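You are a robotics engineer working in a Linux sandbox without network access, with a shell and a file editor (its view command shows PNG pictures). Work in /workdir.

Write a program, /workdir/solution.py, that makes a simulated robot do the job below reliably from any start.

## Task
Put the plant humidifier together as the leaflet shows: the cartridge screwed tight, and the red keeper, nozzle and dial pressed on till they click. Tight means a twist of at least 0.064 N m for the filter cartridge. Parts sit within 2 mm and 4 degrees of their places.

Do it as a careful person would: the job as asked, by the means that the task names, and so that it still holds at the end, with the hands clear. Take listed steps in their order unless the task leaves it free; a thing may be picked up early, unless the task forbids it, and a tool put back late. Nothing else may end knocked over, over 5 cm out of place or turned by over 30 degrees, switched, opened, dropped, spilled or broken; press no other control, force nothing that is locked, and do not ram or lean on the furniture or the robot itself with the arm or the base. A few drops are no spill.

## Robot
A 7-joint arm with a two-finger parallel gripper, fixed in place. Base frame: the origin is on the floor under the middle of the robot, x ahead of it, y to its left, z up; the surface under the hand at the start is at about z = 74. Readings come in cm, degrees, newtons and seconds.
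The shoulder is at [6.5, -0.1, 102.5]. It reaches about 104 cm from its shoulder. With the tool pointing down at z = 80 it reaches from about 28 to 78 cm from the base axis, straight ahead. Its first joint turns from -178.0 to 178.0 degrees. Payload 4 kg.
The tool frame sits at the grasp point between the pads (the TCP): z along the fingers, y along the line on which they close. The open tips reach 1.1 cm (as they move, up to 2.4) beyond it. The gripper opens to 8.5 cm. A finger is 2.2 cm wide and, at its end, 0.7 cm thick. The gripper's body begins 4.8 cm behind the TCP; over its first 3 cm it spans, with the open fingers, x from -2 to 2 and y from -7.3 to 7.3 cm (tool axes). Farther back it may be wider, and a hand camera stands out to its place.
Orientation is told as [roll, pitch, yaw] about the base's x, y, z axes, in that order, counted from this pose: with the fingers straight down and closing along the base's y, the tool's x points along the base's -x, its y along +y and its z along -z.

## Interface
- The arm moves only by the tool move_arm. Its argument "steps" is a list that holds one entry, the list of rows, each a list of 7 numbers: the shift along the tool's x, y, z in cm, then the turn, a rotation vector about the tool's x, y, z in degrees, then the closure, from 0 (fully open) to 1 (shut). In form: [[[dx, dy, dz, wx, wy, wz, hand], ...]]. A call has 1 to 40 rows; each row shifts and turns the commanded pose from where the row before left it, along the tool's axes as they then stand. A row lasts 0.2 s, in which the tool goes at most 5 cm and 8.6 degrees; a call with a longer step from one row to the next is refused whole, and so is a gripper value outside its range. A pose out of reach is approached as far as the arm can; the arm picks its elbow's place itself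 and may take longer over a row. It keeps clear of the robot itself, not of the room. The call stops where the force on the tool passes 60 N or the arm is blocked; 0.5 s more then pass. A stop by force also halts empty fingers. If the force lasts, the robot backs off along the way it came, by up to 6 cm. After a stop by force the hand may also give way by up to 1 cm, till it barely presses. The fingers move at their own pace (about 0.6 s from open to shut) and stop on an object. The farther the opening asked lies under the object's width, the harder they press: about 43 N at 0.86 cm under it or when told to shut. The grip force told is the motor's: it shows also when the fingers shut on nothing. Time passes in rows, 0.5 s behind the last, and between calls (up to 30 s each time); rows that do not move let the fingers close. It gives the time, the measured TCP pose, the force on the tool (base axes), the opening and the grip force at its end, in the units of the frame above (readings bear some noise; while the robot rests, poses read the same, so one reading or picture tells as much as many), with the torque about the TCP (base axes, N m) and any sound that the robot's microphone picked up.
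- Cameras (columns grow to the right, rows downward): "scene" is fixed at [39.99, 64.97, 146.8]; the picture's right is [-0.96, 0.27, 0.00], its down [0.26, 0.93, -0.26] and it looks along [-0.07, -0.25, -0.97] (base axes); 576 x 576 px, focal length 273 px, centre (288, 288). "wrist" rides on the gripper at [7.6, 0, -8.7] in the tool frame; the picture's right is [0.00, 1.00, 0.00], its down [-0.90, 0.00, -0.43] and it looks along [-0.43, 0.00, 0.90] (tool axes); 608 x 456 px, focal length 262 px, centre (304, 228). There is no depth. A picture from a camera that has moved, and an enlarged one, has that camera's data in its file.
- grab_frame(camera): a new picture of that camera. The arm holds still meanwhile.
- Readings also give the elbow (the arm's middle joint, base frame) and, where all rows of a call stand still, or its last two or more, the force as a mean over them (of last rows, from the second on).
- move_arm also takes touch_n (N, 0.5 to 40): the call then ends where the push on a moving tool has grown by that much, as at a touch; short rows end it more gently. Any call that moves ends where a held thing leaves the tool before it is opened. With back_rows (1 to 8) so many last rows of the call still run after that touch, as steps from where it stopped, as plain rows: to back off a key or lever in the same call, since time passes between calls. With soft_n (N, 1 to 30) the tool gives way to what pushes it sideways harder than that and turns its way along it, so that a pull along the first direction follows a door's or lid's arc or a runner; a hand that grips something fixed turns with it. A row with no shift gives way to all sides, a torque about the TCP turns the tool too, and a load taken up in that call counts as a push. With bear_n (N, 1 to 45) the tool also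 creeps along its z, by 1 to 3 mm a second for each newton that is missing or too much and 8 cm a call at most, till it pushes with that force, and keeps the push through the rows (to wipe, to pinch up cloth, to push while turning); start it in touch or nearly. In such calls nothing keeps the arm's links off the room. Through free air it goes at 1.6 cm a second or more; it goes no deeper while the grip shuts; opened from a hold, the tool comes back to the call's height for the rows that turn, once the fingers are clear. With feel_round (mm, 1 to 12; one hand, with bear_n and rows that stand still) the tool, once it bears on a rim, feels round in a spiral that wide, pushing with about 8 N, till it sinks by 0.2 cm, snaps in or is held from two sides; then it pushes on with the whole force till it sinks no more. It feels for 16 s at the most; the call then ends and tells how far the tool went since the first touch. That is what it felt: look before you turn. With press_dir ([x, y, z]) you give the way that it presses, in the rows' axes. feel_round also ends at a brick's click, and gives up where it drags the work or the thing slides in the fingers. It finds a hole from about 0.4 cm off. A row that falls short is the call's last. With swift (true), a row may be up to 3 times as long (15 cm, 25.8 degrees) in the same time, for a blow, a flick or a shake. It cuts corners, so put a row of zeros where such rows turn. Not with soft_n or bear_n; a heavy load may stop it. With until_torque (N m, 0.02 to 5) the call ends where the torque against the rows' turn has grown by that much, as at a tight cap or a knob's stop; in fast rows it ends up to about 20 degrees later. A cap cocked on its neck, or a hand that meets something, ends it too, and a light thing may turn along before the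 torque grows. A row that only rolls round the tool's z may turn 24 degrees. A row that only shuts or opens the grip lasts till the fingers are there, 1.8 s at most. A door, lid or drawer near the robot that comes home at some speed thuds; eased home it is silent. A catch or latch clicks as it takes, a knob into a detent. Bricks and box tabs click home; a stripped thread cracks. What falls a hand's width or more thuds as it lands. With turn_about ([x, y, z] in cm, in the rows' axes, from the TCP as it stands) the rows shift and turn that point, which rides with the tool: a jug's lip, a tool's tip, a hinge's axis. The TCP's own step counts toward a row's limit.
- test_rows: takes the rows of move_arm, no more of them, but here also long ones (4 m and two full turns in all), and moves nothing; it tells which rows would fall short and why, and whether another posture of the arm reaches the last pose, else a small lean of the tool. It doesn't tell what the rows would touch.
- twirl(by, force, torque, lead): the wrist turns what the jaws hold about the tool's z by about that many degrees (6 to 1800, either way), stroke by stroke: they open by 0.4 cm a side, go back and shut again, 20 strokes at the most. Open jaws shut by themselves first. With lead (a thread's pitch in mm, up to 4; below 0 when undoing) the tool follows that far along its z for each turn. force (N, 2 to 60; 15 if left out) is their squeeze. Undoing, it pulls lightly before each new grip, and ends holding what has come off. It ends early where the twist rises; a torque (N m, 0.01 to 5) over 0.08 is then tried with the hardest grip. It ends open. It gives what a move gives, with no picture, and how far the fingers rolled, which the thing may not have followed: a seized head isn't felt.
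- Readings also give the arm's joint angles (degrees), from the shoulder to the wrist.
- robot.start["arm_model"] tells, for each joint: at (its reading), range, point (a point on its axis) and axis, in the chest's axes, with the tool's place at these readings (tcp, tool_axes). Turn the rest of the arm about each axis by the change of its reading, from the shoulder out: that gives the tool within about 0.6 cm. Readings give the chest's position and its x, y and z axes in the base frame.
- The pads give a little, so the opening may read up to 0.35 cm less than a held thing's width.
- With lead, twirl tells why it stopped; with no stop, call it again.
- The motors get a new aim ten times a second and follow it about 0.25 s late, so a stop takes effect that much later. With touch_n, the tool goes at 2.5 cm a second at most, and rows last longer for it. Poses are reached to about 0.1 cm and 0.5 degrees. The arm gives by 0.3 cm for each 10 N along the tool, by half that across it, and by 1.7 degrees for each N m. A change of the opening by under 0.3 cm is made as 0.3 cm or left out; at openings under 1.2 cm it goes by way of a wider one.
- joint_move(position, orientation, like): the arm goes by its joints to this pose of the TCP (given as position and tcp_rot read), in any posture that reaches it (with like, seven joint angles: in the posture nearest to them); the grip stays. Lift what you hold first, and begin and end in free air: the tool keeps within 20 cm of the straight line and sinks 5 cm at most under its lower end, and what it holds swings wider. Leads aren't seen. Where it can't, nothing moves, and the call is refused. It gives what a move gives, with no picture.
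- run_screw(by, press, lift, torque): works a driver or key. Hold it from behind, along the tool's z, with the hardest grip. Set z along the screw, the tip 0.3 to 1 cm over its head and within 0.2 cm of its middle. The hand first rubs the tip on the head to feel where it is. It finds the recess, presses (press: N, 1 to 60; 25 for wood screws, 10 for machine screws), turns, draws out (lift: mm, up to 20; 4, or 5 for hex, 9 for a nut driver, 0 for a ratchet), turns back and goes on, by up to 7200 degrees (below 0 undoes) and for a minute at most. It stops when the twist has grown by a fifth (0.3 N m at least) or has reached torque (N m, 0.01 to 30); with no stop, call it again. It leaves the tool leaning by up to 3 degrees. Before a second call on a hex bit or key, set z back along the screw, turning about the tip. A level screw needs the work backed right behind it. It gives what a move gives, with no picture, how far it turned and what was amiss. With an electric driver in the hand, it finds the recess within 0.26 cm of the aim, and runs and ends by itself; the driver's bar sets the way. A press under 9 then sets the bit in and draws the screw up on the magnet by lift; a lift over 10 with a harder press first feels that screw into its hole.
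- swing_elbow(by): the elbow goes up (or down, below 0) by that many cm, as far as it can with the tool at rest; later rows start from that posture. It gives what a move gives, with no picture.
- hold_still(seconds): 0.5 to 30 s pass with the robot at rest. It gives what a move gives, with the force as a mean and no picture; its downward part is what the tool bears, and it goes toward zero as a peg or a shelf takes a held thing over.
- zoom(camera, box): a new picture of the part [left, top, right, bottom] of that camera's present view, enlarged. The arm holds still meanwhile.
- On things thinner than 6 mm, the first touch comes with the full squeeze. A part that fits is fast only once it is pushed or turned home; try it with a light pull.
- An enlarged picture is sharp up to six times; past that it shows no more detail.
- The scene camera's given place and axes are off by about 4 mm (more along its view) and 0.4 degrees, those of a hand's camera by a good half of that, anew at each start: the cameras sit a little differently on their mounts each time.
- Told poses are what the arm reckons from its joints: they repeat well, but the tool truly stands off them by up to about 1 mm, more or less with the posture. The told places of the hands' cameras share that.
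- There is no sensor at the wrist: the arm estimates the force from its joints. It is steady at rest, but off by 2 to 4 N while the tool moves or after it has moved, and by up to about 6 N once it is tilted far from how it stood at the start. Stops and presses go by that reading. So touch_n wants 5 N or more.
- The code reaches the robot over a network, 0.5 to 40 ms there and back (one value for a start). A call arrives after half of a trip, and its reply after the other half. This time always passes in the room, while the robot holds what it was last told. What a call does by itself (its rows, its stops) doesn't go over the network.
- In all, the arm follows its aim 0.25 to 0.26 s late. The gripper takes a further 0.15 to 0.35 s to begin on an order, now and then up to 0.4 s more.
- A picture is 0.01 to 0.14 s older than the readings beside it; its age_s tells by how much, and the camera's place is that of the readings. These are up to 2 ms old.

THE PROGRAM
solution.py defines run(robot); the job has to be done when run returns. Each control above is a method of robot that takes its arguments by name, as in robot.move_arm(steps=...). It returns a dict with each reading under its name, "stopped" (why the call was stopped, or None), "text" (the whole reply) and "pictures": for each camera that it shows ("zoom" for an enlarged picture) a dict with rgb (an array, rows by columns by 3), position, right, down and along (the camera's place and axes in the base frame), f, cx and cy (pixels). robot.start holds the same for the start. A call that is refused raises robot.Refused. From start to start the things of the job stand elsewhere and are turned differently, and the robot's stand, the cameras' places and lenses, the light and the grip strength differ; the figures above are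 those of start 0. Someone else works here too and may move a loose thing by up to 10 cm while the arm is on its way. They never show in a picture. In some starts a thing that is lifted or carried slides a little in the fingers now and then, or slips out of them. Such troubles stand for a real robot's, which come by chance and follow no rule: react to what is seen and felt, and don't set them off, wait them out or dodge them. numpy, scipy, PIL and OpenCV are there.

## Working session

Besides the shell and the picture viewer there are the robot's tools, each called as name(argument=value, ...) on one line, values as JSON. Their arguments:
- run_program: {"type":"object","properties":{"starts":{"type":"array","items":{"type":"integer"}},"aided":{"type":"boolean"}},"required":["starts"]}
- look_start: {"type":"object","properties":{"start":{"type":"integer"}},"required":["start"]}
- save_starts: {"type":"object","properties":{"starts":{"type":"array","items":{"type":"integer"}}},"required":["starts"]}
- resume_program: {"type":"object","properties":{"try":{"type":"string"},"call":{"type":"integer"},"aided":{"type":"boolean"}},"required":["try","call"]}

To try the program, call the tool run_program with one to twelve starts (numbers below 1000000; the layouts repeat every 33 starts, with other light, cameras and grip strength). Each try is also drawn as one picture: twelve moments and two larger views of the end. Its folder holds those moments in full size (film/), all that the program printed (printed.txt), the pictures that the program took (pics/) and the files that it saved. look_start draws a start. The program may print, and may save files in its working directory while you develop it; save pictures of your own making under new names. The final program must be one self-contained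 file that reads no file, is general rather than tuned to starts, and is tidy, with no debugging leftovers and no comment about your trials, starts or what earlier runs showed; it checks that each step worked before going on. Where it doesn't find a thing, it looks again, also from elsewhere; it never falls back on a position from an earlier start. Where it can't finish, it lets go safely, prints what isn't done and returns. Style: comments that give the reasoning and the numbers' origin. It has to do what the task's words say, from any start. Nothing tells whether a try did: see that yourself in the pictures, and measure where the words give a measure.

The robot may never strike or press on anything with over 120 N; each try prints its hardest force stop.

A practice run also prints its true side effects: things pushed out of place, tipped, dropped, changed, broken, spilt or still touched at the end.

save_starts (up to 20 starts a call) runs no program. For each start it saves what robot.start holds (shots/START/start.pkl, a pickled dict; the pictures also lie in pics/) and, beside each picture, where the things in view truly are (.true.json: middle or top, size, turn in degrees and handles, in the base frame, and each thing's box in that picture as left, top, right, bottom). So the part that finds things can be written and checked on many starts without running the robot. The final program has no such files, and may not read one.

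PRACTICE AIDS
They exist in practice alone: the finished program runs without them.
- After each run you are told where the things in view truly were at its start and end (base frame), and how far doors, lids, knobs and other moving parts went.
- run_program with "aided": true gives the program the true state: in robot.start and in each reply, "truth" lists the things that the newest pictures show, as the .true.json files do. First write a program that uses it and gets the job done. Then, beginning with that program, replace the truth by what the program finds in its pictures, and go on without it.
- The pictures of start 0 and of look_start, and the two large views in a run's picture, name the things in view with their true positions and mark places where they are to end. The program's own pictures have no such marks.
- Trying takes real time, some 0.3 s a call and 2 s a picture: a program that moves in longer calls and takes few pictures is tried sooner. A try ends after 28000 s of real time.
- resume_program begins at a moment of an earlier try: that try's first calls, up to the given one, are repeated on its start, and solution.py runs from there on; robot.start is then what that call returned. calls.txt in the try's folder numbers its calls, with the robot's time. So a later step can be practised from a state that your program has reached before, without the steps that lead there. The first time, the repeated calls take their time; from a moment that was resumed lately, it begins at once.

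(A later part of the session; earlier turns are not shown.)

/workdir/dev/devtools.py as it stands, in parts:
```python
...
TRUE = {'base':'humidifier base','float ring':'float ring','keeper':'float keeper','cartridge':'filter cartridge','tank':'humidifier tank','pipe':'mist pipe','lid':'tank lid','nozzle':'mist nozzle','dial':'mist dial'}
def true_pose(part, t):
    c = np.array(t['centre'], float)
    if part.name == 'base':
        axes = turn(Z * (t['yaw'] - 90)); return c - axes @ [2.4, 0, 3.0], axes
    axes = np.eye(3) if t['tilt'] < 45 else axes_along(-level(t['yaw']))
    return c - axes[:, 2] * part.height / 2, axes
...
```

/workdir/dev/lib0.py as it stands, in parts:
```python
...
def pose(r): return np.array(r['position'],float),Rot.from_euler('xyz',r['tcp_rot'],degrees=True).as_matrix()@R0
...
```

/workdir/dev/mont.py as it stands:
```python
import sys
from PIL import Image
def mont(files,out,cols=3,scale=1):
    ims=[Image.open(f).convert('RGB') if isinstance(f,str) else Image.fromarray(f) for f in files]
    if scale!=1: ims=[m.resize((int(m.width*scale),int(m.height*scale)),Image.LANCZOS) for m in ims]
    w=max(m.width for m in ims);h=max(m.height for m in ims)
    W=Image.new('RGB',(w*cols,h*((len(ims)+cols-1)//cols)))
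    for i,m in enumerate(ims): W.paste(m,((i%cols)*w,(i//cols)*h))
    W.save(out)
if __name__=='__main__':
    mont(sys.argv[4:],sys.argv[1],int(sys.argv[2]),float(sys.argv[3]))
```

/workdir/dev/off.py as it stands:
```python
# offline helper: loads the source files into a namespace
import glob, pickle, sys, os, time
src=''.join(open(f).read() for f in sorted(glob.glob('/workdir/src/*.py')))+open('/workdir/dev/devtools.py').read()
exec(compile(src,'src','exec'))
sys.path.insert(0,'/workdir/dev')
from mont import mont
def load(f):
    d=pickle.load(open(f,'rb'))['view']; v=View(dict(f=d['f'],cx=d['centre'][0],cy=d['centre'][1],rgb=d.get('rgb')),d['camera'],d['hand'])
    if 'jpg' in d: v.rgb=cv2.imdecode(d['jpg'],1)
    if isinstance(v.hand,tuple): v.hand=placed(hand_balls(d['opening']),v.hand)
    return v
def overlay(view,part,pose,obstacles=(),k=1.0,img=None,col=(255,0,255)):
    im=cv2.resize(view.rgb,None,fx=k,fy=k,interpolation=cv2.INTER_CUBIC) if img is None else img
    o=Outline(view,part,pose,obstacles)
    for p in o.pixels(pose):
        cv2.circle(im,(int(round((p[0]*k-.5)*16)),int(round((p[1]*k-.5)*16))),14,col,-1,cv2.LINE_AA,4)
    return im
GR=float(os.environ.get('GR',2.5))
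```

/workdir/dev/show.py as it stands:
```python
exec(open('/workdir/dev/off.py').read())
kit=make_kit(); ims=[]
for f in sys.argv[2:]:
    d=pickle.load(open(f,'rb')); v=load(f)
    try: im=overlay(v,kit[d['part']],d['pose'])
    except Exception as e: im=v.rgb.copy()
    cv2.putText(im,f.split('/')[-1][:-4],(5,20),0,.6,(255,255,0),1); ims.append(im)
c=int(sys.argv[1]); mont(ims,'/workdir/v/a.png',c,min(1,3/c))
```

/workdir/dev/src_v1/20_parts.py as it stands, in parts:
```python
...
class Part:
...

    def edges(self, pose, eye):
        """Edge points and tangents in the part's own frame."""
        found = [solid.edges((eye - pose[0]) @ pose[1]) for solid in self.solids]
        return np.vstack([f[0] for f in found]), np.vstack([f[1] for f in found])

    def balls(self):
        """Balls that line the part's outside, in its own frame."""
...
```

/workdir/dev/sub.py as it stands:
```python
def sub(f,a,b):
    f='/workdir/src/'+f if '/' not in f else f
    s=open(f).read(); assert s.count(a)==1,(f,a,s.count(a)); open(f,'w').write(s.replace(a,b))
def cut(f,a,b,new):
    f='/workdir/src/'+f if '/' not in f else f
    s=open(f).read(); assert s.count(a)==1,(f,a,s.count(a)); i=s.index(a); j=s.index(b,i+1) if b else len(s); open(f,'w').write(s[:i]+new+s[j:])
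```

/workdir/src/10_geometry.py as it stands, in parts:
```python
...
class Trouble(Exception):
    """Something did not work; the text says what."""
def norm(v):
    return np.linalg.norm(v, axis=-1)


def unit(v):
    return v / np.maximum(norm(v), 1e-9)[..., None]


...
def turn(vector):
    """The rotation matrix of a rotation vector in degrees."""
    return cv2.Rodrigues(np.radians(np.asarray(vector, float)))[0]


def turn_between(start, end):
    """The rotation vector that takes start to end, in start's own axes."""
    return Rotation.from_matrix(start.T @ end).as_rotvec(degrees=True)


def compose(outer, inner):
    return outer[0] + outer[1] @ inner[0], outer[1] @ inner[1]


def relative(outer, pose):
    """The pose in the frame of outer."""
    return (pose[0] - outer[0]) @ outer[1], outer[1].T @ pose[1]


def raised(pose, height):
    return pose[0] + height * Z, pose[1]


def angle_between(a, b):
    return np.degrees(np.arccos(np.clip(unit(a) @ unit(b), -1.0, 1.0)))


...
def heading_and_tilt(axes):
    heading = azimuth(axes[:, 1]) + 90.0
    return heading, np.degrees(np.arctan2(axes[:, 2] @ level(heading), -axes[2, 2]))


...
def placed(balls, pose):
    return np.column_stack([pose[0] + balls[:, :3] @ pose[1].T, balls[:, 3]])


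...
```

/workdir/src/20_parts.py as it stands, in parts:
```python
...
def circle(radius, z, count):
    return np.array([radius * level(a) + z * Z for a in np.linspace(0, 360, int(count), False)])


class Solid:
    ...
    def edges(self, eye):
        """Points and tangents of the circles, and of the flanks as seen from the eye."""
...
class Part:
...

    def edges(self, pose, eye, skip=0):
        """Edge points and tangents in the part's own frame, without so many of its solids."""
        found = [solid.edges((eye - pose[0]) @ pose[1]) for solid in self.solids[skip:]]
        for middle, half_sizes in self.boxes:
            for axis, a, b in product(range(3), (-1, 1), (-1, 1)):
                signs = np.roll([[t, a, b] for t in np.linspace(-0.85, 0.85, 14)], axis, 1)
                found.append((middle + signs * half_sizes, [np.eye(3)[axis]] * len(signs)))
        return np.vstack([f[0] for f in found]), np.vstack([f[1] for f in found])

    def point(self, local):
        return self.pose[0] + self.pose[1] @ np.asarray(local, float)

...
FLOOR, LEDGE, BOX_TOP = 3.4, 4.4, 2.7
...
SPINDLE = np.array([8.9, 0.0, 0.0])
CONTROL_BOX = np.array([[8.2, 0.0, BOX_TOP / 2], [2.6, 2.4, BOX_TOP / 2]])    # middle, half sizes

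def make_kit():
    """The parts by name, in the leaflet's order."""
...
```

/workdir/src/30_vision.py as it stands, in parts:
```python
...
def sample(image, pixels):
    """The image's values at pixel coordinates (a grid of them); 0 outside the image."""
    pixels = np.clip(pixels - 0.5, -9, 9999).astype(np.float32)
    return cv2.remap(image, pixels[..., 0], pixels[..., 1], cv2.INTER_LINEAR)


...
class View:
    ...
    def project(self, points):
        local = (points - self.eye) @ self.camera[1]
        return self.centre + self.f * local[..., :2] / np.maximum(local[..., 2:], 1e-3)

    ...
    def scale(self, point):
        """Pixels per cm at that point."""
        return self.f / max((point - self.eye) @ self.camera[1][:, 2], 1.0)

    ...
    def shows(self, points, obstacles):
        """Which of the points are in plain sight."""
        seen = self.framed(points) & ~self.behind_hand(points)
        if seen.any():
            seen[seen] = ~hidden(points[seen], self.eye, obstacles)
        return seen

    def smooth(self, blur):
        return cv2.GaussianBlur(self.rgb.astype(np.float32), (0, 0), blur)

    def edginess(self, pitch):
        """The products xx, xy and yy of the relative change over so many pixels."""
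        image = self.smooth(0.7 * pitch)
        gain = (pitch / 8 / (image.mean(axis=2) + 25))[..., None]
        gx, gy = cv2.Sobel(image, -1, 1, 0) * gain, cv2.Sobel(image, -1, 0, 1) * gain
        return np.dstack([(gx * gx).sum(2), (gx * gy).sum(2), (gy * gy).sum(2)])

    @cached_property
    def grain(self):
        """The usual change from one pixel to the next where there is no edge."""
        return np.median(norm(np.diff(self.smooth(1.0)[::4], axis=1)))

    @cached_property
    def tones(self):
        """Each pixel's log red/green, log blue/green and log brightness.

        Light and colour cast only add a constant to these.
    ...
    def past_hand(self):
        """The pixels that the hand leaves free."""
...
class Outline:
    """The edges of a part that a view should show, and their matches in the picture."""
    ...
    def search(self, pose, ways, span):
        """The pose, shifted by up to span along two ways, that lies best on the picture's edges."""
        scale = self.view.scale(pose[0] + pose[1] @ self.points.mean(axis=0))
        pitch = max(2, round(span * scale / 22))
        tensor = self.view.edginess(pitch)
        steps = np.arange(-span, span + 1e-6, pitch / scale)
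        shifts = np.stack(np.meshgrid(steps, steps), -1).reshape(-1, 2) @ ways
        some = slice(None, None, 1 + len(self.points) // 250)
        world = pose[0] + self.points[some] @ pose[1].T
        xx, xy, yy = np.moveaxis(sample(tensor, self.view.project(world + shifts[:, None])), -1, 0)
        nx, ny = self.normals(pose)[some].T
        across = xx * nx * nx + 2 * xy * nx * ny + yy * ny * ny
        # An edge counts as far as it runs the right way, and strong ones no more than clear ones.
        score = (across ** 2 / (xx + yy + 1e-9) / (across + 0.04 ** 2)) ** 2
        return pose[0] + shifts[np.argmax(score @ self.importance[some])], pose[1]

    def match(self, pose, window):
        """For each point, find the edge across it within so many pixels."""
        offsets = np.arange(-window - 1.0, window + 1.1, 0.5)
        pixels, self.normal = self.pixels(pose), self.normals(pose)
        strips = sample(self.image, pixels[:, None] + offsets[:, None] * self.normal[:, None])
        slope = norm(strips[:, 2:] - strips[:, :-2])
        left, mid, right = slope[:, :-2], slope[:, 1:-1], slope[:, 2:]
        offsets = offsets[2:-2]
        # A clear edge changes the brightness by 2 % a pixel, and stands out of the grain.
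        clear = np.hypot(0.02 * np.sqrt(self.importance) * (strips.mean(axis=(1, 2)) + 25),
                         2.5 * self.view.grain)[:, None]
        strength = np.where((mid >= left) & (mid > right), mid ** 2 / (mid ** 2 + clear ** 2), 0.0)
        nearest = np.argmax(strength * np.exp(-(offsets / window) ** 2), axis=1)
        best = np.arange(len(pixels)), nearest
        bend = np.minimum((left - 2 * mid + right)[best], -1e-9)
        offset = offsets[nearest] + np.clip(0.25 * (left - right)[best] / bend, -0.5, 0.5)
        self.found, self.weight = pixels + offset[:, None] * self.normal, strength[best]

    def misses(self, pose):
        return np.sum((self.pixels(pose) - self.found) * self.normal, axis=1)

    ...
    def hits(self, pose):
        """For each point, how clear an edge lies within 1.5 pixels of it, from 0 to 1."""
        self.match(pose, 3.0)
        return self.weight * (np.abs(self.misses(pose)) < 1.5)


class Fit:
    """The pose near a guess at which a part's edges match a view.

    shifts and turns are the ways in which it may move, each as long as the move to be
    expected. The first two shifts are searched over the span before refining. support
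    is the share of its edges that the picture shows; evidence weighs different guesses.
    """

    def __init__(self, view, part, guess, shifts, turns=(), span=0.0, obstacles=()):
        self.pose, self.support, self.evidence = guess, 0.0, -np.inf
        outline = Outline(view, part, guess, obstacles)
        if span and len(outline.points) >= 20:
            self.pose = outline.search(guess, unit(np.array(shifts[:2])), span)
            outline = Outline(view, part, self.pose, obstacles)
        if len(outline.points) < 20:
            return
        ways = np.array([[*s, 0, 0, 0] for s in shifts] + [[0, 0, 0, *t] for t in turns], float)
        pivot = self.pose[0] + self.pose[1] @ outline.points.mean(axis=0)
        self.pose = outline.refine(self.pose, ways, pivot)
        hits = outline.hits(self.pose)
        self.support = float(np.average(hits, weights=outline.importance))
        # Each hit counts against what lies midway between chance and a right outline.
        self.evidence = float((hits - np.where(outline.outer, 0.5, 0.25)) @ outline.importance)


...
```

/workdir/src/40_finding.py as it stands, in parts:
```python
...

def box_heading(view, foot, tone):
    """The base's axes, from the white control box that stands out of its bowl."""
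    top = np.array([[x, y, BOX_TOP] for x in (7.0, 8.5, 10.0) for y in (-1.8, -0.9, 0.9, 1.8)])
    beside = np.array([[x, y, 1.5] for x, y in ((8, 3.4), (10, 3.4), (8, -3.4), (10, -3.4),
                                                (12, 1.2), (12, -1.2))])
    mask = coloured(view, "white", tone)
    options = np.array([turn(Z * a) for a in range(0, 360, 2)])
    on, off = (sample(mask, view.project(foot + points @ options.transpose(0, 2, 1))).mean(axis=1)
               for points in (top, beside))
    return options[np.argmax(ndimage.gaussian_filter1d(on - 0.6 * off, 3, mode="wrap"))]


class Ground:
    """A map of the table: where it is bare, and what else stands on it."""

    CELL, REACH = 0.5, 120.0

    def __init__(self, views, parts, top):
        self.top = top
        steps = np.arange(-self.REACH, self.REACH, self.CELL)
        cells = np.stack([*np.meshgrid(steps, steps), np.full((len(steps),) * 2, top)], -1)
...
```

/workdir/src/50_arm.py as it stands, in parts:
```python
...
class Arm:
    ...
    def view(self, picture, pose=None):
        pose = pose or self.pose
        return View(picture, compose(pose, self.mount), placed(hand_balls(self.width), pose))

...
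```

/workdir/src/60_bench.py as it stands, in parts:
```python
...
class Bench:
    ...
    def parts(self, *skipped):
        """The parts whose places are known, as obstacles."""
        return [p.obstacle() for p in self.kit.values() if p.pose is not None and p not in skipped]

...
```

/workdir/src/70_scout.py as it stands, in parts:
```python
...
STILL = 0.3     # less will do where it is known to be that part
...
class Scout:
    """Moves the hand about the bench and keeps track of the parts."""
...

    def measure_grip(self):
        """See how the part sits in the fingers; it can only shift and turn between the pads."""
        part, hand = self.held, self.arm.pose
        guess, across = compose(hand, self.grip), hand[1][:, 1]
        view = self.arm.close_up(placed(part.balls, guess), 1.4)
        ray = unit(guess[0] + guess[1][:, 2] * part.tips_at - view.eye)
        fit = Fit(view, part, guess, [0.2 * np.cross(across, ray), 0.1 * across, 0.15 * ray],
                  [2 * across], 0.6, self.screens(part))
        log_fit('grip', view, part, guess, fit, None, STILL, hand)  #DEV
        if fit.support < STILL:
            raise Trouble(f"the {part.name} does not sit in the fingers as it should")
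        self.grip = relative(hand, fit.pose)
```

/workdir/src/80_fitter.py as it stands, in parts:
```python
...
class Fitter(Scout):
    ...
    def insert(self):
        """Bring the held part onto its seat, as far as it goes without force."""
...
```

View /workdir/v/a.png

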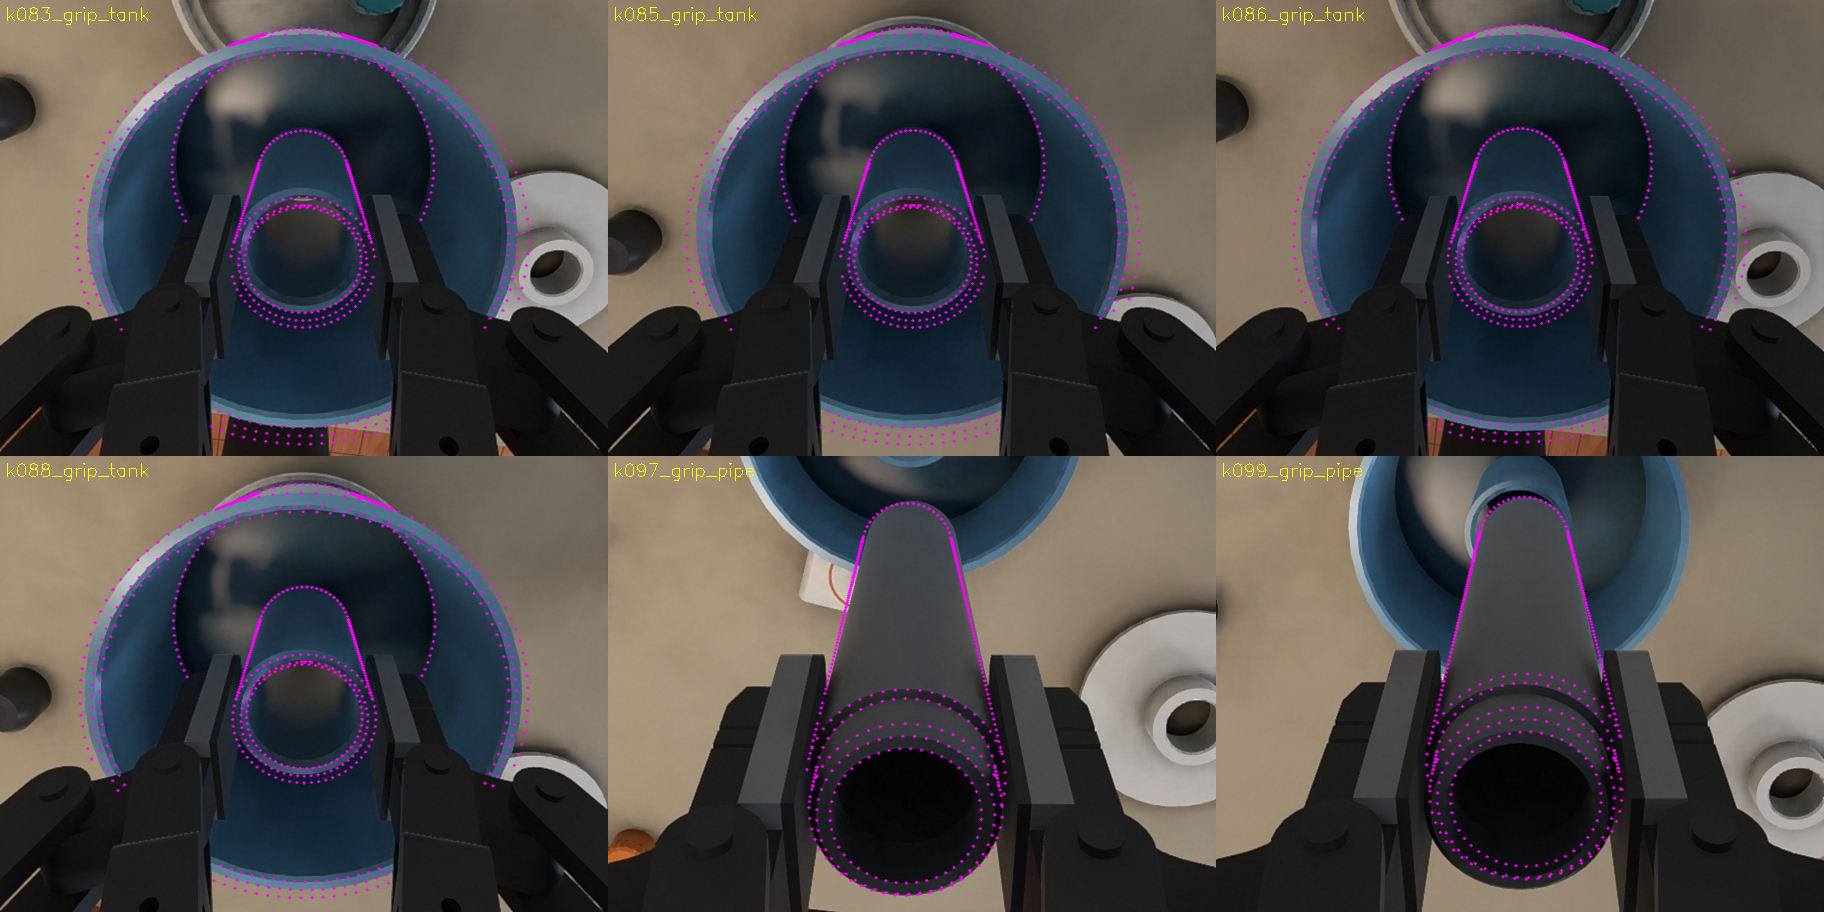

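```bash
cd /workdir && cat > dev/g1.py <<'E'
exec(open('/workdir/dev/off.py').read())
kit=make_kit(); ims=[]
for f in sys.argv[1:]:
    d=pickle.load(open(f,'rb')); v=load(f); p=kit[d['part']]
    c=v.project(d['pose'][0]+d['pose'][1][:,2]*p.height*(.96 if p.name=='pipe' else .5)).astype(int); r=int(2.2*v.scale(d['pose'][0]+d['pose'][1][:,2]*p.height))
    v.rgb=(255*(v.rgb/255.)**.55).astype(np.uint8)
    k=300/r
    for im in (cv2.resize(v.rgb,None,fx=k,fy=k,interpolation=cv2.INTER_CUBIC),overlay(v,p,d['pose'],k=k)):
        ims.append(cv2.getRectSubPix(im,(600,600),tuple(map(float,c*k))))
ims=ims[::2]+ims[1::2]
mont(ims,'/workdir/v/a.png',len(ims)//2,3/max(3,len(ims)//2)*.85)
E
python3 dev/g1.py runs/018_start2/k097* runs/018_start8/k137* runs/018_start8/k138*
```

```text
(no output)
```

View /workdir/v/a.png

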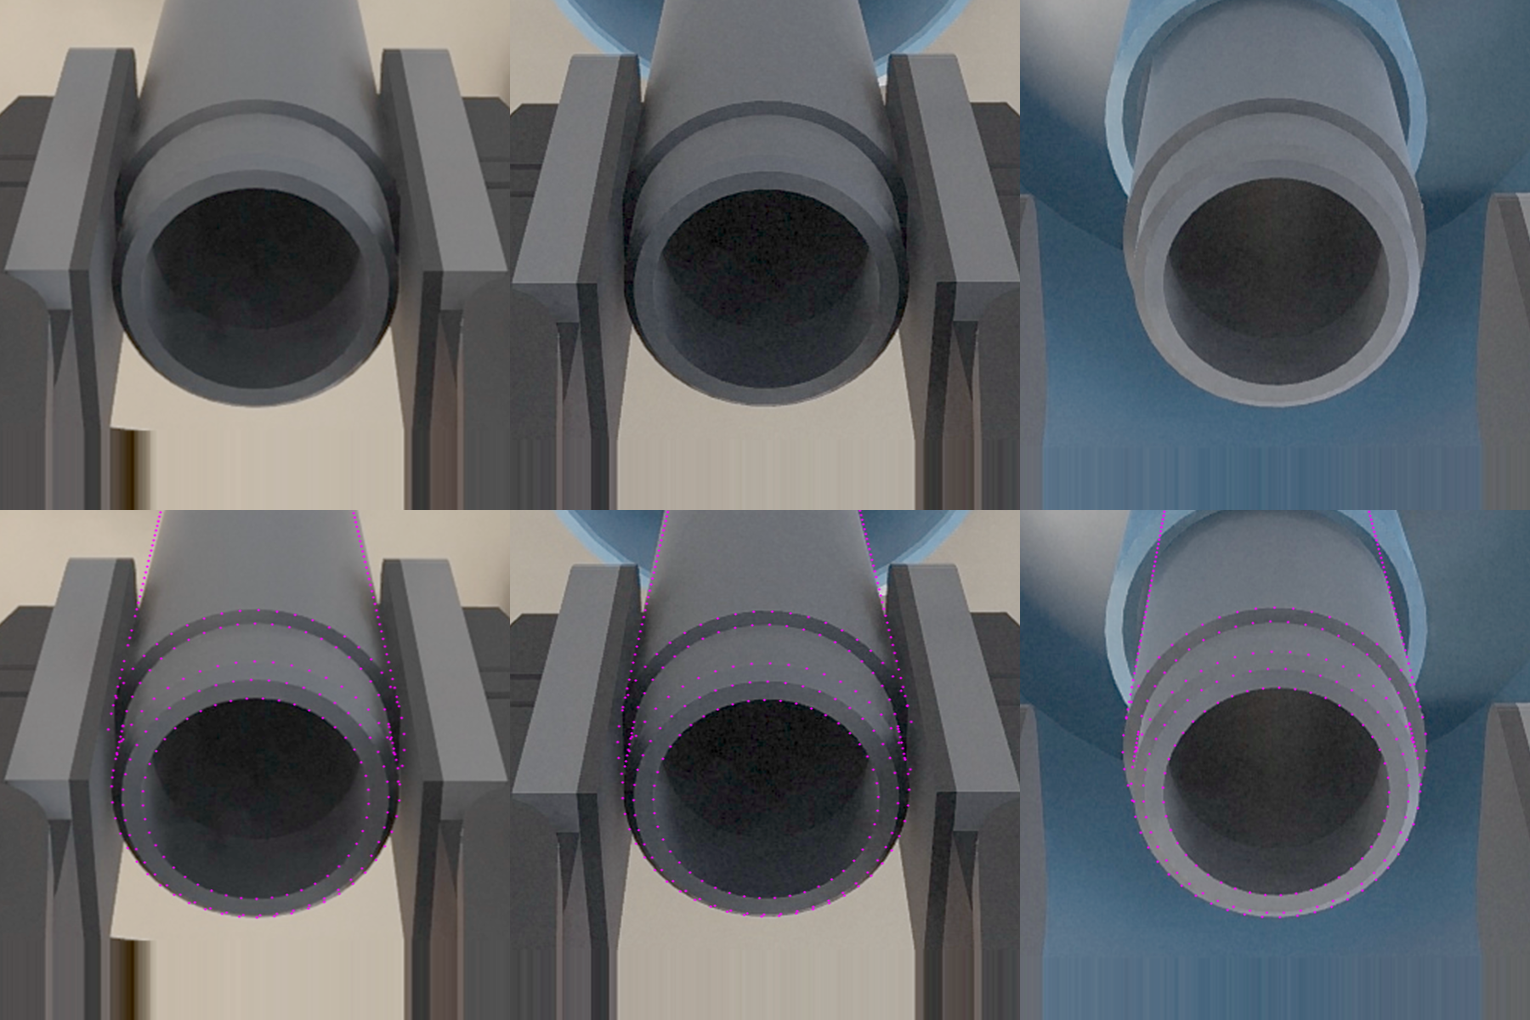

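```bash
cd /workdir && python3 - <<'E'
import sys; sys.path.insert(0,'dev')
from sub import *
cut('20_parts.py','''    def edges(self, pose, eye, skip=0):''','''    def point(self''','''    def edges(self, pose, eye):
        """Edge points and tangents in the part's own frame."""
        found = [solid.edges((eye - pose[0]) @ pose[1]) for solid in self.solids]
        return np.vstack([f[0] for f in found]), np.vstack([f[1] for f in found])

''')
sub('20_parts.py','[2.6, 2.4, BOX_TOP / 2]','[2.6, 2.6, BOX_TOP / 2]')
cut('30_vision.py','''    @cached_property
    def grain''','''    @cached_property
    def tones''','''    def on_edges(self, points, tangents, pitch):
        """How well the points lie on edges that run their way; strong ones count as clear ones."""
        pixels = self.project(points)
        tx, ty = np.moveaxis(unit(self.project(points + 0.01 * tangents) - pixels), -1, 0)
        xx, xy, yy = np.moveaxis(sample(self.edginess(pitch), pixels), -1, 0)
        across = xx * ty * ty - 2 * xy * tx * ty + yy * tx * tx
        return (across ** 2 / (xx + yy + 1e-9) / (across + 0.04 ** 2)) ** 2

    @cached_property
    def grain(self):
        """The usual change from one pixel to the next where there is no edge."""
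        return np.median(norm(np.diff(self.smooth(1.0)[::4], axis=1)))

''')
cut('30_vision.py','''        tensor = self.view.edginess(pitch)''','''    def match(self''','''        steps = np.arange(-span, span + 1e-6, pitch / scale)
        shifts = np.stack(np.meshgrid(steps, steps), -1).reshape(-1, 2) @ ways
        some = slice(None, None, 1 + len(self.points) // 250)
        points = pose[0] + self.points[some] @ pose[1].T + shifts[:, None]
        score = self.view.on_edges(points, self.tangents[some] @ pose[1].T, pitch)
        return pose[0] + shifts[np.argmax(score @ self.importance[some])], pose[1]

''')
cut('30_vision.py','''        """For each point, how clear an edge lies within''','''class Fit''','''        """For each point, how clear an edge lies on it, from 0 to 1.

        The picture is good to 1.5 pixels, and the outlines to 0.035 cm.
        """
        self.match(pose, 3.0)
        slack = np.maximum(1.5, 0.035 * self.view.scale(pose[0] + self.points @ pose[1].T))
        return self.weight * (np.abs(self.misses(pose)) < slack)


''')
sub('30_vision.py','max((point - self.eye) @ self.camera[1][:, 2], 1.0)','np.maximum((point - self.eye) @ self.camera[1][:, 2], 1.0)')
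sub('40_finding.py','''class Ground:''','''def box_fit(view, foot, obstacles):
    """The base's axes from the edges of its control box, or None if too little of it shows.

    The bowl is round, so a fit of the whole base would hardly feel a wrong heading.
    """
    ring = circle(1.57, BOX_TOP, 40)
    points = [SPINDLE + ring] + [np.linspace([6.2, y, 2.4], [10.5, y, 2.4], 14) for y in (-2.6, 2.6)]
    tangents = np.vstack([unit(np.cross(Z, ring)), np.tile(X, (28, 1))])
    options = np.array([turn(Z * a) for a in np.arange(0.0, 360.0, 0.75)])
    points, tangents = (v @ options.transpose(0, 2, 1) for v in (np.vstack(points), tangents))
    score = view.on_edges(foot + points, tangents, 3)
    score *= sample(view.past_hand.astype(np.float32), view.project(foot + points))
    for i in np.argsort(-score.sum(axis=1))[:40]:
        score[i] *= view.shows(foot + points[i] + 0.4 * Z, obstacles)
    best = np.argmax(score.sum(axis=1))
    return options[best], score[best, :40].sum(), score[best, 40:].sum()


class Ground:''')
E
cat > dev/t_box.py <<'E'
exec(open('/workdir/dev/off.py').read())
for d in sys.argv[1:]:
    T={}; out=[]
    for f in sorted(glob.glob(d+'/k*.pkl')):
        k=pickle.load(open(f,'rb')); T.update(k['truth'])
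        if k.get('part')!='base' or TRUE['base'] not in k['truth']: continue
        b=Bench()
        for n,p in b.kit.items(): p.pose=true_pose(p,T[TRUE[n]]) if TRUE[n] in T else None
        if norm(k['pose'][0]-b.base.pose[0])>.6: continue
        v=load(f); t0=time.time(); ax,s1,s2=box_fit(v,k['pose'][0],b.parts()); dt=time.time()-t0
        vis=v.shows(b.base.pose[0]+(SPINDLE+circle(1.57,BOX_TOP+.1,40))@b.base.pose[1].T,b.parts()).sum()
        out.append('#%s v%d e%.0f s%.0f+%.0f'%(f.split('/')[-1][1:4],vis,turn_between(b.base.pose[1],ax)[2],s1,s2))
    print(d,'%.2f'%dt,' | '.join(out))
E
python3 dev/t_box.py runs/018_start{0,1,2,8}
```

```text
runs/018_start0 0.22 #002 v40 e1 s36+18 | #024 v40 e1 s36+21 | #026 v40 e-1 s34+17 | #027 v40 e-0 s36+12 | #028 v40 e-1 s36+12 | #030 v40 e1 s36+19 | #040 v15 e1 s12+5 | #044 v16 e-2 s13+14 | #053 v0 e-44 s3+0 | #057 v40 e-2 s36+14 | #069 v40 e-2 s36+14 | #078 v0 e112 s4+0 | #081 v23 e-1 s18+14 | #088 v24 e0 s20+14 | #102 v29 e1 s24+13 | #115 v23 e2 s18+13 | #128 v25 e1 s21+13 | #141 v27 e1 s23+13 | #154 v30 e1 s25+13 | #167 v27 e1 s21+14
runs/018_start1 0.26 #019 v40 e-1 s34+13 | #029 v40 e2 s34+13 | #031 v40 e2 s35+16 | #033 v40 e-0 s36+16 | #045 v13 e2 s11+2 | #060 v0 e-3 s0+5 | #064 v30 e2 s24+15 | #077 v40 e1 s35+15 | #088 v40 e1 s36+16 | #098 v0 e68 s4+0 | #189 v22 e-0 s18+15
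runs/018_start2 0.24 #002 v40 e-1 s35+16 | #013 v40 e1 s36+19 | #015 v40 e1 s36+19 | #016 v40 e-1 s33+16 | #017 v40 e1 s38+16 | #018 v40 e-1 s37+11 | #020 v40 e-0 s37+15 | #031 v7 e1 s6+3 | #035 v40 e-1 s36+15 | #044 v22 e1 s19+5 | #048 v40 e-0 s36+17 | #059 v36 e-0 s30+17 | #067 v0 e106 s5+0 | #070 v40 e0 s36+15 | #076 v40 e-1 s36+16 | #084 v0 e38 s3+5 | #087 v0 e-10 s3+5 | #091 v40 e-1 s36+14 | #102 v40 e0 s37+14 | #108 v40 e0 s37+14 | #135 v40 e1 s36+15 | #145 v37 e1 s30+20 | #151 v40 e2 s17+9 | #156 v29 e-1 s25+16 | #166 v29 e-1 s25+16 | #181 v29 e-1 s25+16 | #188 v29 e-1 s25+16 | #197 v29 e-1 s25+16 | #213 v29 e-1 s25+16 | #220 v29 e-1 s26+16
runs/018_start8 0.22 #002 v40 e-0 s37+19 | #016 v40 e-0 s36+15 | #018 v40 e-2 s36+12 | #019 v40 e1 s37+11 | #020 v40 e-2 s38+14 | #022 v26 e1 s21+19 | #034 v0 e-137 s5+0 | #038 v22 e0 s20+15 | #051 v0 e-90 s3+1 | #055 v24 e1 s20+17 | #068 v0 e-77 s2+2 | #072 v29 e1 s25+13 | #081 v16 e-1 s15+4 | #085 v40 e1 s37+19 | #096 v40 e1 s37+19 | #105 v5 e-2 s3+0 | #108 v40 e-1 s16+15 | #113 v40 e0 s37+19 | #116 v40 e1 s37+16 | #125 v0 e-58 s6+1 | #129 v27 e1 s22+13 | #140 v21 e-1 s19+13 | #150 v21 e0 s19+18 | #162 v40 e1 s37+15 | #169 v40 e-1 s38+3
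```

```bash
cd /workdir && python3 - <<'E'
import sys; sys.path.insert(0,'dev')
from sub import *
cut('40_finding.py','def box_heading','class Ground','''def box_heading(view, foot):
    """The base's axes from its control box's sides and printed ring; None if they do not show.

    The bowl is round, so a fit of the whole base would hardly feel a wrong heading.
    """
    ring = circle(1.57, BOX_TOP, 40)
    sides = [np.linspace([6.2, y, 2.4], [10.5, y, 2.4], 14) for y in (-2.6, 2.6)]
    options = np.array([turn(Z * a) for a in np.arange(0.0, 360.0, 0.75)])
    points, tangents = (np.vstack(pieces) @ options.transpose(0, 2, 1) for pieces in
                        ([SPINDLE + ring, *sides], [unit(np.cross(Z, ring)), *[X] * 28]))
    free = sample(view.past_hand.astype(np.float32), view.project(foot + points))
    score = np.sum(free * view.on_edges(foot + points, tangents, 3), axis=1)
    return options[np.argmax(score)] if score.max() > 17 else None    # a quarter of the points


''')
E
sed -i 's/ax,s1,s2=box_fit(v,k\[.pose.\]\[0\],b.parts())/ax=box_heading(v,k["pose"][0])/; s/out.append(.*/out.append("v%d:%s"%(vis,"-" if ax is None else "%.0f"%turn_between(b.base.pose[1],ax)[2]))/; s/. | ..join/" ".join/' dev/t_box.py; python3 dev/t_box.py runs/018_start{0,1,2,8} runs/017* runs/016*
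```

```text
runs/018_start0 0.05 v40:1 v40:1 v40:-1 v40:-0 v40:-1 v40:1 v15:1 v16:-2 v0:- v40:-2 v40:-2 v0:- v23:-1 v24:0 v29:1 v23:2 v25:1 v27:1 v30:1 v27:1
runs/018_start1 0.05 v40:-1 v40:2 v40:2 v40:-0 v13:- v0:- v30:2 v40:1 v40:1 v0:- v22:-0
runs/018_start2 0.05 v40:-1 v40:1 v40:1 v40:-1 v40:1 v40:-1 v40:-0 v7:- v40:-1 v22:1 v40:-0 v36:-0 v0:- v40:0 v40:-1 v0:- v0:- v40:-1 v40:0 v40:0 v40:1 v37:1 v40:2 v29:-1 v29:-1 v29:-1 v29:-1 v29:-1 v29:-1 v29:-1
runs/018_start8 0.05 v40:-0 v40:-0 v40:-2 v40:1 v40:-2 v26:1 v0:- v22:0 v0:- v24:1 v0:- v29:1 v16:-1 v40:1 v40:1 v5:- v40:-1 v40:0 v40:1 v0:- v27:1 v21:-1 v21:0 v40:1 v40:-1
runs/017_start0 0.05 v40:1 v40:1 v40:-1 v40:-1 v40:1 v40:1 v0:- v17:-1 v0:- v40:-1
runs/017_start1 0.04 v40:-0 v40:2 v40:1 v40:0 v0:- v0:- v32:1 v40:-0 v40:-0 v40:-0 v40:-0 v40:-0 v40:1
runs/017_start2 0.04 v40:-1 v40:-0 v40:-0 v40:1 v40:1 v40:1 v40:1 v40:-1 v40:1 v13:- v40:1 v0:- v40:1 v40:1 v40:1 v40:1 v0:- v40:0 v40:1 v0:- v40:-1 v40:-1 v40:1 v40:1
runs/016_start0 0.05 v40:1 v40:1 v40:1 v40:1 v40:1 v40:1 v40:1 v40:1 v40:1 v40:1 v40:1 v40:1 v40:1 v40:1 v40:1 v40:1
runs/016_start1 0.05 v40:-1 v40:-1 v40:2 v40:-0 v40:2 v40:-1 v40:2 v40:-1 v40:2 v40:-1 v40:2 v40:-1 v40:-0 v40:2
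runs/016_start2 0.04 v40:-1 v40:-0 v40:-1 v40:1 v40:-1 v40:-0 v40:-0 v40:-0 v40:-0 v40:-0 v40:-0 v40:-0 v40:-0
```

```bash
cd /workdir && cat > dev/t_slide.py <<'E'
exec(open('/workdir/dev/off.py').read())
kit=make_kit()
for d in sys.argv[1:]:
    for f in sorted(glob.glob(d+'/k*_grip*.pkl')):
        k=pickle.load(open(f,'rb')); p=kit[k['part']]
        if TRUE[p.name] not in k['truth']: continue
        t=k['truth'][TRUE[p.name]]; g=k['guess']; h,tilt=heading_and_tilt(k['hand'][1])
        e=np.array(t['centre'])-(g[0]+g[1][:,2]*p.height/2)
        ang=abs(t['tilt']-angle_between(g[1][:,2],Z))
        if norm(e)>.25 or ang>2.5: print(f[5:-4],'fwd/side/up',e@turn(Z*h),'tilt',t['tilt'],'guess %.0f'%angle_between(g[1][:,2],Z),'hand %.0f'%tilt,'sup %.2f'%k['support'])
E
python3 dev/t_slide.py runs/01[5-7]* runs/018_start{2,8}
```

```text
015_start1/k029_grip_base fwd/side/up [0.06 2.36 0.46] tilt 0 guess 0 hand -0 sup 0.73
017_start1/k031_grip_base fwd/side/up [0.01 2.38 0.43] tilt 1 guess 0 hand -1 sup 0.71
018_start2/k083_grip_tank fwd/side/up [-0.05  0.   -0.64] tilt 0 guess 0 hand 10 sup 0.58
018_start2/k085_grip_tank fwd/side/up [-0.02 -0.01 -0.59] tilt 0 guess 0 hand 10 sup 0.57
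018_start2/k086_grip_tank fwd/side/up [ 0.11  0.03 -0.47] tilt 1 guess 0 hand 10 sup 0.57
018_start2/k088_grip_tank fwd/side/up [ 0.04  0.02 -0.46] tilt 0 guess 0 hand 10 sup 0.62
```

```bash
cd /workdir && python3 - <<'E'
import sys; sys.path.insert(0,'dev')
from sub import *
cut('70_scout.py','    def measure_grip',None,'''    def measure_grip(self):
        """See how the part sits in the fingers: it may have slid down between the pads, or turned."""
        part, hand = self.held, self.arm.pose
        guess, across = compose(hand, self.grip), hand[1][:, 1]
        ahead, pinch = np.cross(across, Z), relative(guess, hand)[0]
        view, screens = self.arm.close_up(placed(part.balls, guess), 1.6), self.screens(part)

        def fitted(slide, swing):
            axes = turn(swing * across) @ guess[1]
            return Fit(view, part, (hand[0] - axes @ pinch - slide * Z, axes),
                       [0.12 * ahead, 0.1 * across, 0.12 * Z], [2 * across], 0.35, screens)

        def merit(fit):
            # One picture hardly tells a slide from a shift ahead, but only a slide is likely.
            shift = fit.pose[0] + fit.pose[1] @ pinch - hand[0]
            return fit.support - 3.0 * (shift @ ahead) ** 2 - min(0.06, 0.2 * abs(shift[2]))

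        fit = max((fitted(slide, 0.0) for slide in np.arange(0.0, 1.6, 0.3)), key=merit)
        if merit(fit) < 0.55:
            swings = product((0.0, 0.5, 1.0), (-12.0, -8.0, -4.0, 4.0, 8.0, 12.0))
            fit = max([fit, *(fitted(*way) for way in swings)], key=merit)
        log_fit('grip', view, part, guess, fit, None, STILL, hand)  #DEV
        if fit.support < STILL:
            raise Trouble(f"the {part.name} does not sit in the fingers as it should")
        self.grip = relative(hand, fit.pose)
''')
E
cat > dev/t_grip.py <<'E'
exec(open('/workdir/dev/off.py').read())
import collections
RES=[]
def log_fit(what, view, part, guess, fit, *a, **more): RES.append(fit)
class FakeArm:
    def close_up(self,*a): return self.v
R=collections.defaultdict(list); only=[a for a in sys.argv[1:] if '/' not in a]
CASES=eval(os.environ.get('CASES','[(0,0,0),(.5,0,0),(1.,0,0),(0,6,0),(0,0,.12)]'))
for d in [a for a in sys.argv[1:] if '/' in a]:
    for f in sorted(glob.glob(d+'/k*_grip*.pkl'))[::int(os.environ.get('STEP',1))]:
        k=pickle.load(open(f,'rb'))
        s=Scout.__new__(Scout); s.arm=FakeArm(); s.bench=Bench(); s.kit=s.bench.kit; s.base=s.bench.base
        p=s.held=s.kit[k['part']]
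        if TRUE[p.name] not in k['truth'] or p.name=='base' or (only and p.name not in only): continue
        t=k['truth'][TRUE[p.name]]
        if t['tilt']>2 and t['tilt']<80: continue
        s.arm.v=load(f); s.arm.pose=hand=k['hand']; mid=lambda q:q[0]+q[1][:,2]*p.height/2
        g=k['guess']; e=np.array(t['centre'])-mid(g)
        if e[2]<-.3: g=raised(g,e[2])
        ac=hand[1][:,1]; ah=np.cross(ac,Z)
        for c in CASES:
            sl,sw,fw=c; T=turn(ac*sw)
            s.grip=relative(hand,(hand[0]+T@(g[0]-hand[0])+sl*Z+fw*ah,T@g[1])); t0=time.time()
            try: s.measure_grip()
            except Trouble: pass
            fit=RES[-1]; e=mid(fit.pose)-t['centre']
            R[p.name,c].append((fit.support,abs(e@ah),abs(e[2]),angle_between(fit.pose[1][:,2],g[1][:,2]),time.time()-t0))
for (n,c),v in sorted(R.items()):
    a=np.array(v); print('%-11s'%n,c,len(v),'sup %.2f/%.2f'%(a[:,0].min(),np.median(a[:,0])),'ahead %.2f/%.2f z %.2f/%.2f ang %.1f/%.1f t %.1f'%(*[q for i in (1,2,3) for q in (np.median(a[:,i]),a[:,i].max())],a[:,4].mean()))
E
time python3 dev/t_grip.py runs/018_start{2,8} runs/017_start2
```

```text
cartridge   (0, 0, 0) 11 sup 0.78/0.81 ahead 0.07/0.12 z 0.05/0.09 ang 0.3/0.8 t 0.2
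cartridge   (0, 0, 0.12) 11 sup 0.79/0.81 ahead 0.07/0.13 z 0.05/0.10 ang 0.2/0.8 t 0.1
cartridge   (0, 6, 0) 11 sup 0.78/0.81 ahead 0.06/0.11 z 0.03/0.11 ang 0.3/0.9 t 0.6
cartridge   (0.5, 0, 0) 11 sup 0.73/0.81 ahead 0.07/0.12 z 0.06/0.14 ang 0.5/0.8 t 0.1
cartridge   (1.0, 0, 0) 11 sup 0.76/0.78 ahead 0.04/0.13 z 0.07/0.13 ang 0.2/0.6 t 0.1
dial        (0, 0, 0) 4 sup 0.62/0.64 ahead 0.07/0.15 z 0.08/0.12 ang 0.3/0.9 t 0.1
dial        (0, 0, 0.12) 4 sup 0.66/0.68 ahead 0.03/0.12 z 0.05/0.11 ang 3.4/6.5 t 0.2
dial        (0, 6, 0) 4 sup 0.65/0.69 ahead 0.03/0.05 z 0.06/0.12 ang 5.0/5.3 t 0.2
dial        (0.5, 0, 0) 4 sup 0.68/0.71 ahead 0.06/0.11 z 0.07/0.18 ang 2.4/4.0 t 0.2
dial        (1.0, 0, 0) 4 sup 0.63/0.76 ahead 0.09/0.18 z 0.15/0.22 ang 0.8/6.5 t 0.2
float ring  (0, 0, 0) 10 sup 0.82/0.85 ahead 0.06/0.11 z 0.06/0.08 ang 0.0/0.4 t 0.1
float ring  (0, 0, 0.12) 10 sup 0.82/0.85 ahead 0.06/0.12 z 0.06/0.08 ang 0.0/0.4 t 0.1
float ring  (0, 6, 0) 10 sup 0.72/0.77 ahead 0.07/0.13 z 0.03/0.07 ang 4.0/4.6 t 0.1
float ring  (0.5, 0, 0) 10 sup 0.83/0.86 ahead 0.09/0.16 z 0.02/0.08 ang 0.2/0.5 t 0.1
float ring  (1.0, 0, 0) 10 sup 0.82/0.85 ahead 0.07/0.16 z 0.07/0.12 ang 0.2/0.6 t 0.1
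keeper      (0, 0, 0) 6 sup 0.82/0.83 ahead 0.04/0.07 z 0.04/0.09 ang 0.1/0.2 t 0.1
keeper      (0, 0, 0.12) 6 sup 0.81/0.84 ahead 0.04/0.08 z 0.04/0.10 ang 0.1/0.1 t 0.1
keeper      (0, 6, 0) 6 sup 0.77/0.78 ahead 0.06/0.10 z 0.03/0.06 ang 5.8/6.5 t 0.1
keeper      (0.5, 0, 0) 6 sup 0.83/0.87 ahead 0.10/0.13 z 0.10/0.23 ang 0.1/0.3 t 0.1
keeper      (1.0, 0, 0) 6 sup 0.79/0.87 ahead 0.02/0.13 z 0.12/0.15 ang 0.0/0.2 t 0.1
lid         (0, 0, 0) 6 sup 0.73/0.77 ahead 0.04/0.10 z 0.06/0.13 ang 0.1/0.2 t 0.2
lid         (0, 0, 0.12) 6 sup 0.72/0.78 ahead 0.04/0.10 z 0.06/0.13 ang 0.1/0.2 t 0.2
lid         (0, 6, 0) 6 sup 0.71/0.78 ahead 0.03/0.10 z 0.08/0.13 ang 0.4/0.8 t 0.4
lid         (0.5, 0, 0) 6 sup 0.72/0.78 ahead 0.03/0.10 z 0.07/0.15 ang 0.2/0.2 t 0.2
lid         (1.0, 0, 0) 6 sup 0.72/0.78 ahead 0.04/0.10 z 0.07/0.14 ang 0.2/0.3 t 0.2
nozzle      (0, 0, 0) 6 sup 0.75/0.79 ahead 0.05/0.11 z 0.08/0.21 ang 0.6/1.4 t 0.1
nozzle      (0, 0, 0.12) 6 sup 0.74/0.79 ahead 0.05/0.11 z 0.08/0.21 ang 0.8/1.4 t 0.1
nozzle      (0, 6, 0) 6 sup 0.72/0.78 ahead 0.05/0.12 z 0.06/0.16 ang 4.6/5.7 t 0.2
nozzle      (0.5, 0, 0) 6 sup 0.76/0.80 ahead 0.04/0.10 z 0.06/0.16 ang 0.7/1.4 t 0.1
nozzle      (1.0, 0, 0) 6 sup 0.77/0.80 ahead 0.06/0.09 z 0.10/0.17 ang 0.6/1.4 t 0.1
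pipe        (0, 0, 0) 6 sup 0.63/0.66 ahead 0.04/0.34 z 0.09/0.21 ang 0.1/1.9 t 0.3
pipe        (0, 0, 0.12) 6 sup 0.62/0.66 ahead 0.04/0.34 z 0.10/0.21 ang 0.1/1.9 t 0.3
pipe        (0, 6, 0) 6 sup 0.58/0.66 ahead 0.18/0.61 z 0.06/0.14 ang 1.1/6.0 t 0.6
pipe        (0.5, 0, 0) 6 sup 0.63/0.70 ahead 0.03/0.30 z 0.27/0.45 ang 0.3/2.9 t 0.2
pipe        (1.0, 0, 0) 6 sup 0.61/0.70 ahead 0.01/0.11 z 0.10/0.20 ang 0.1/0.3 t 0.3
tank        (0, 0, 0) 8 sup 0.82/0.84 ahead 0.03/0.07 z 0.02/0.10 ang 0.1/0.5 t 0.3
tank        (0, 0, 0.12) 8 sup 0.82/0.84 ahead 0.03/0.07 z 0.02/0.10 ang 0.1/0.5 t 0.3
tank        (0, 6, 0) 8 sup 0.71/0.77 ahead 0.03/0.12 z 0.03/0.10 ang 0.4/2.0 t 1.0
tank        (0.5, 0, 0) 8 sup 0.82/0.84 ahead 0.03/0.07 z 0.02/0.10 ang 0.1/0.5 t 0.3
tank        (1.0, 0, 0) 8 sup 0.82/0.83 ahead 0.03/0.07 z 0.03/0.11 ang 0.1/0.5 t 0.2
real	1m7.201s
user	1m7.108s
sys	0m0.300s
```

```bash
cd /workdir && cat >> dev/t_grip.py <<'E'
if os.environ.get('V'):
    for key,v in R.items(): print(key); print(np.array(v))
E
V=1 CASES='[(0,0,0)]' python3 dev/t_grip.py pipe runs/018_start{2,8} runs/017_start2; grep "grip #.*pipe" runs/017_start2/log.txt | cut -c1-140; python3 dev/show.py 3 runs/017_start2/k*grip_pipe*
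```

```text
pipe        (0, 0, 0) 6 sup 0.63/0.66 ahead 0.04/0.34 z 0.09/0.21 ang 0.1/1.9 t 0.3
('pipe', (0, 0, 0))
[[0.63 0.34 0.11 1.89 0.64]
 [0.64 0.01 0.07 0.26 0.18]
 [0.67 0.02 0.21 0.04 0.18]
 [0.66 0.06 0.06 0.04 0.18]
 [0.74 0.02 0.02 0.13 0.19]
 [0.73 0.1  0.14 0.06 0.18]]
 447   grip #126 pipe sup 0.69 fill None moved [0.02 0.01 0.1 ] turn 0.2 ERR [-0.04  0.01  0.02] ang 0 tilt 1
 455   grip #128 pipe sup 0.57 fill None moved [0.03 0.03 0.02] turn 0.3 ERR [0.02 0.05 0.12] ang 1 tilt 1
```

```bash
cd /workdir && cat > dev/g2.py <<'E'
exec(open('/workdir/dev/off.py').read())
kit=make_kit(); f=sys.argv[1]; k=pickle.load(open(f,'rb')); v=load(f); part=kit[k['part']]; hand=k['hand']; guess=k['guess']; across=hand[1][:,1]; ahead=np.cross(across,Z); pinch=relative(guess,hand)[0]
ims=[]
for slide,swing in ((0,0),(.3,0),(0,4),(0,-4)):
    axes=turn(swing*across)@guess[1]
    fit=Fit(v,part,(hand[0]-axes@pinch-slide*Z,axes),[0.12*ahead,0.1*across,0.12*Z],[2*across],0.35,[])
    print(slide,swing,fit.support,(fit.pose[0]+fit.pose[1]@pinch-hand[0])@np.c_[ahead,across,Z],turn_between(guess[1],fit.pose[1]))
    o=Outline(v,part,fit.pose,[]); h=o.hits(fit.pose); im=cv2.resize((255*(v.rgb/255.)**.6).astype(np.uint8),None,fx=2,fy=2)
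    for p,x in zip(o.pixels(fit.pose),h): cv2.circle(im,tuple((p*2).astype(int)),2,(0,255,0) if x>.5 else (255,0,0),-1)
    ims.append(im[:,380:840])
mont(ims,'/workdir/v/a.png',4,1)
E
python3 dev/g2.py runs/018_start2/k097*
```

```text
0 0 0.4485931412220946 [-0.02 -0.09  0.13] [-0.12  0.17 -0.  ]
0.3 0 0.5647463892465584 [ 0.04  0.01 -0.27] [ 0.05 -0.07  0.  ]
0 4 0.5454539528082691 [ 0.15 -0.09 -0.06] [ 2.44 -3.4   0.01]
0 -4 0.6264058542786122 [ 0.05 -0.1   0.05] [-1.1   1.53 -0.01]
```

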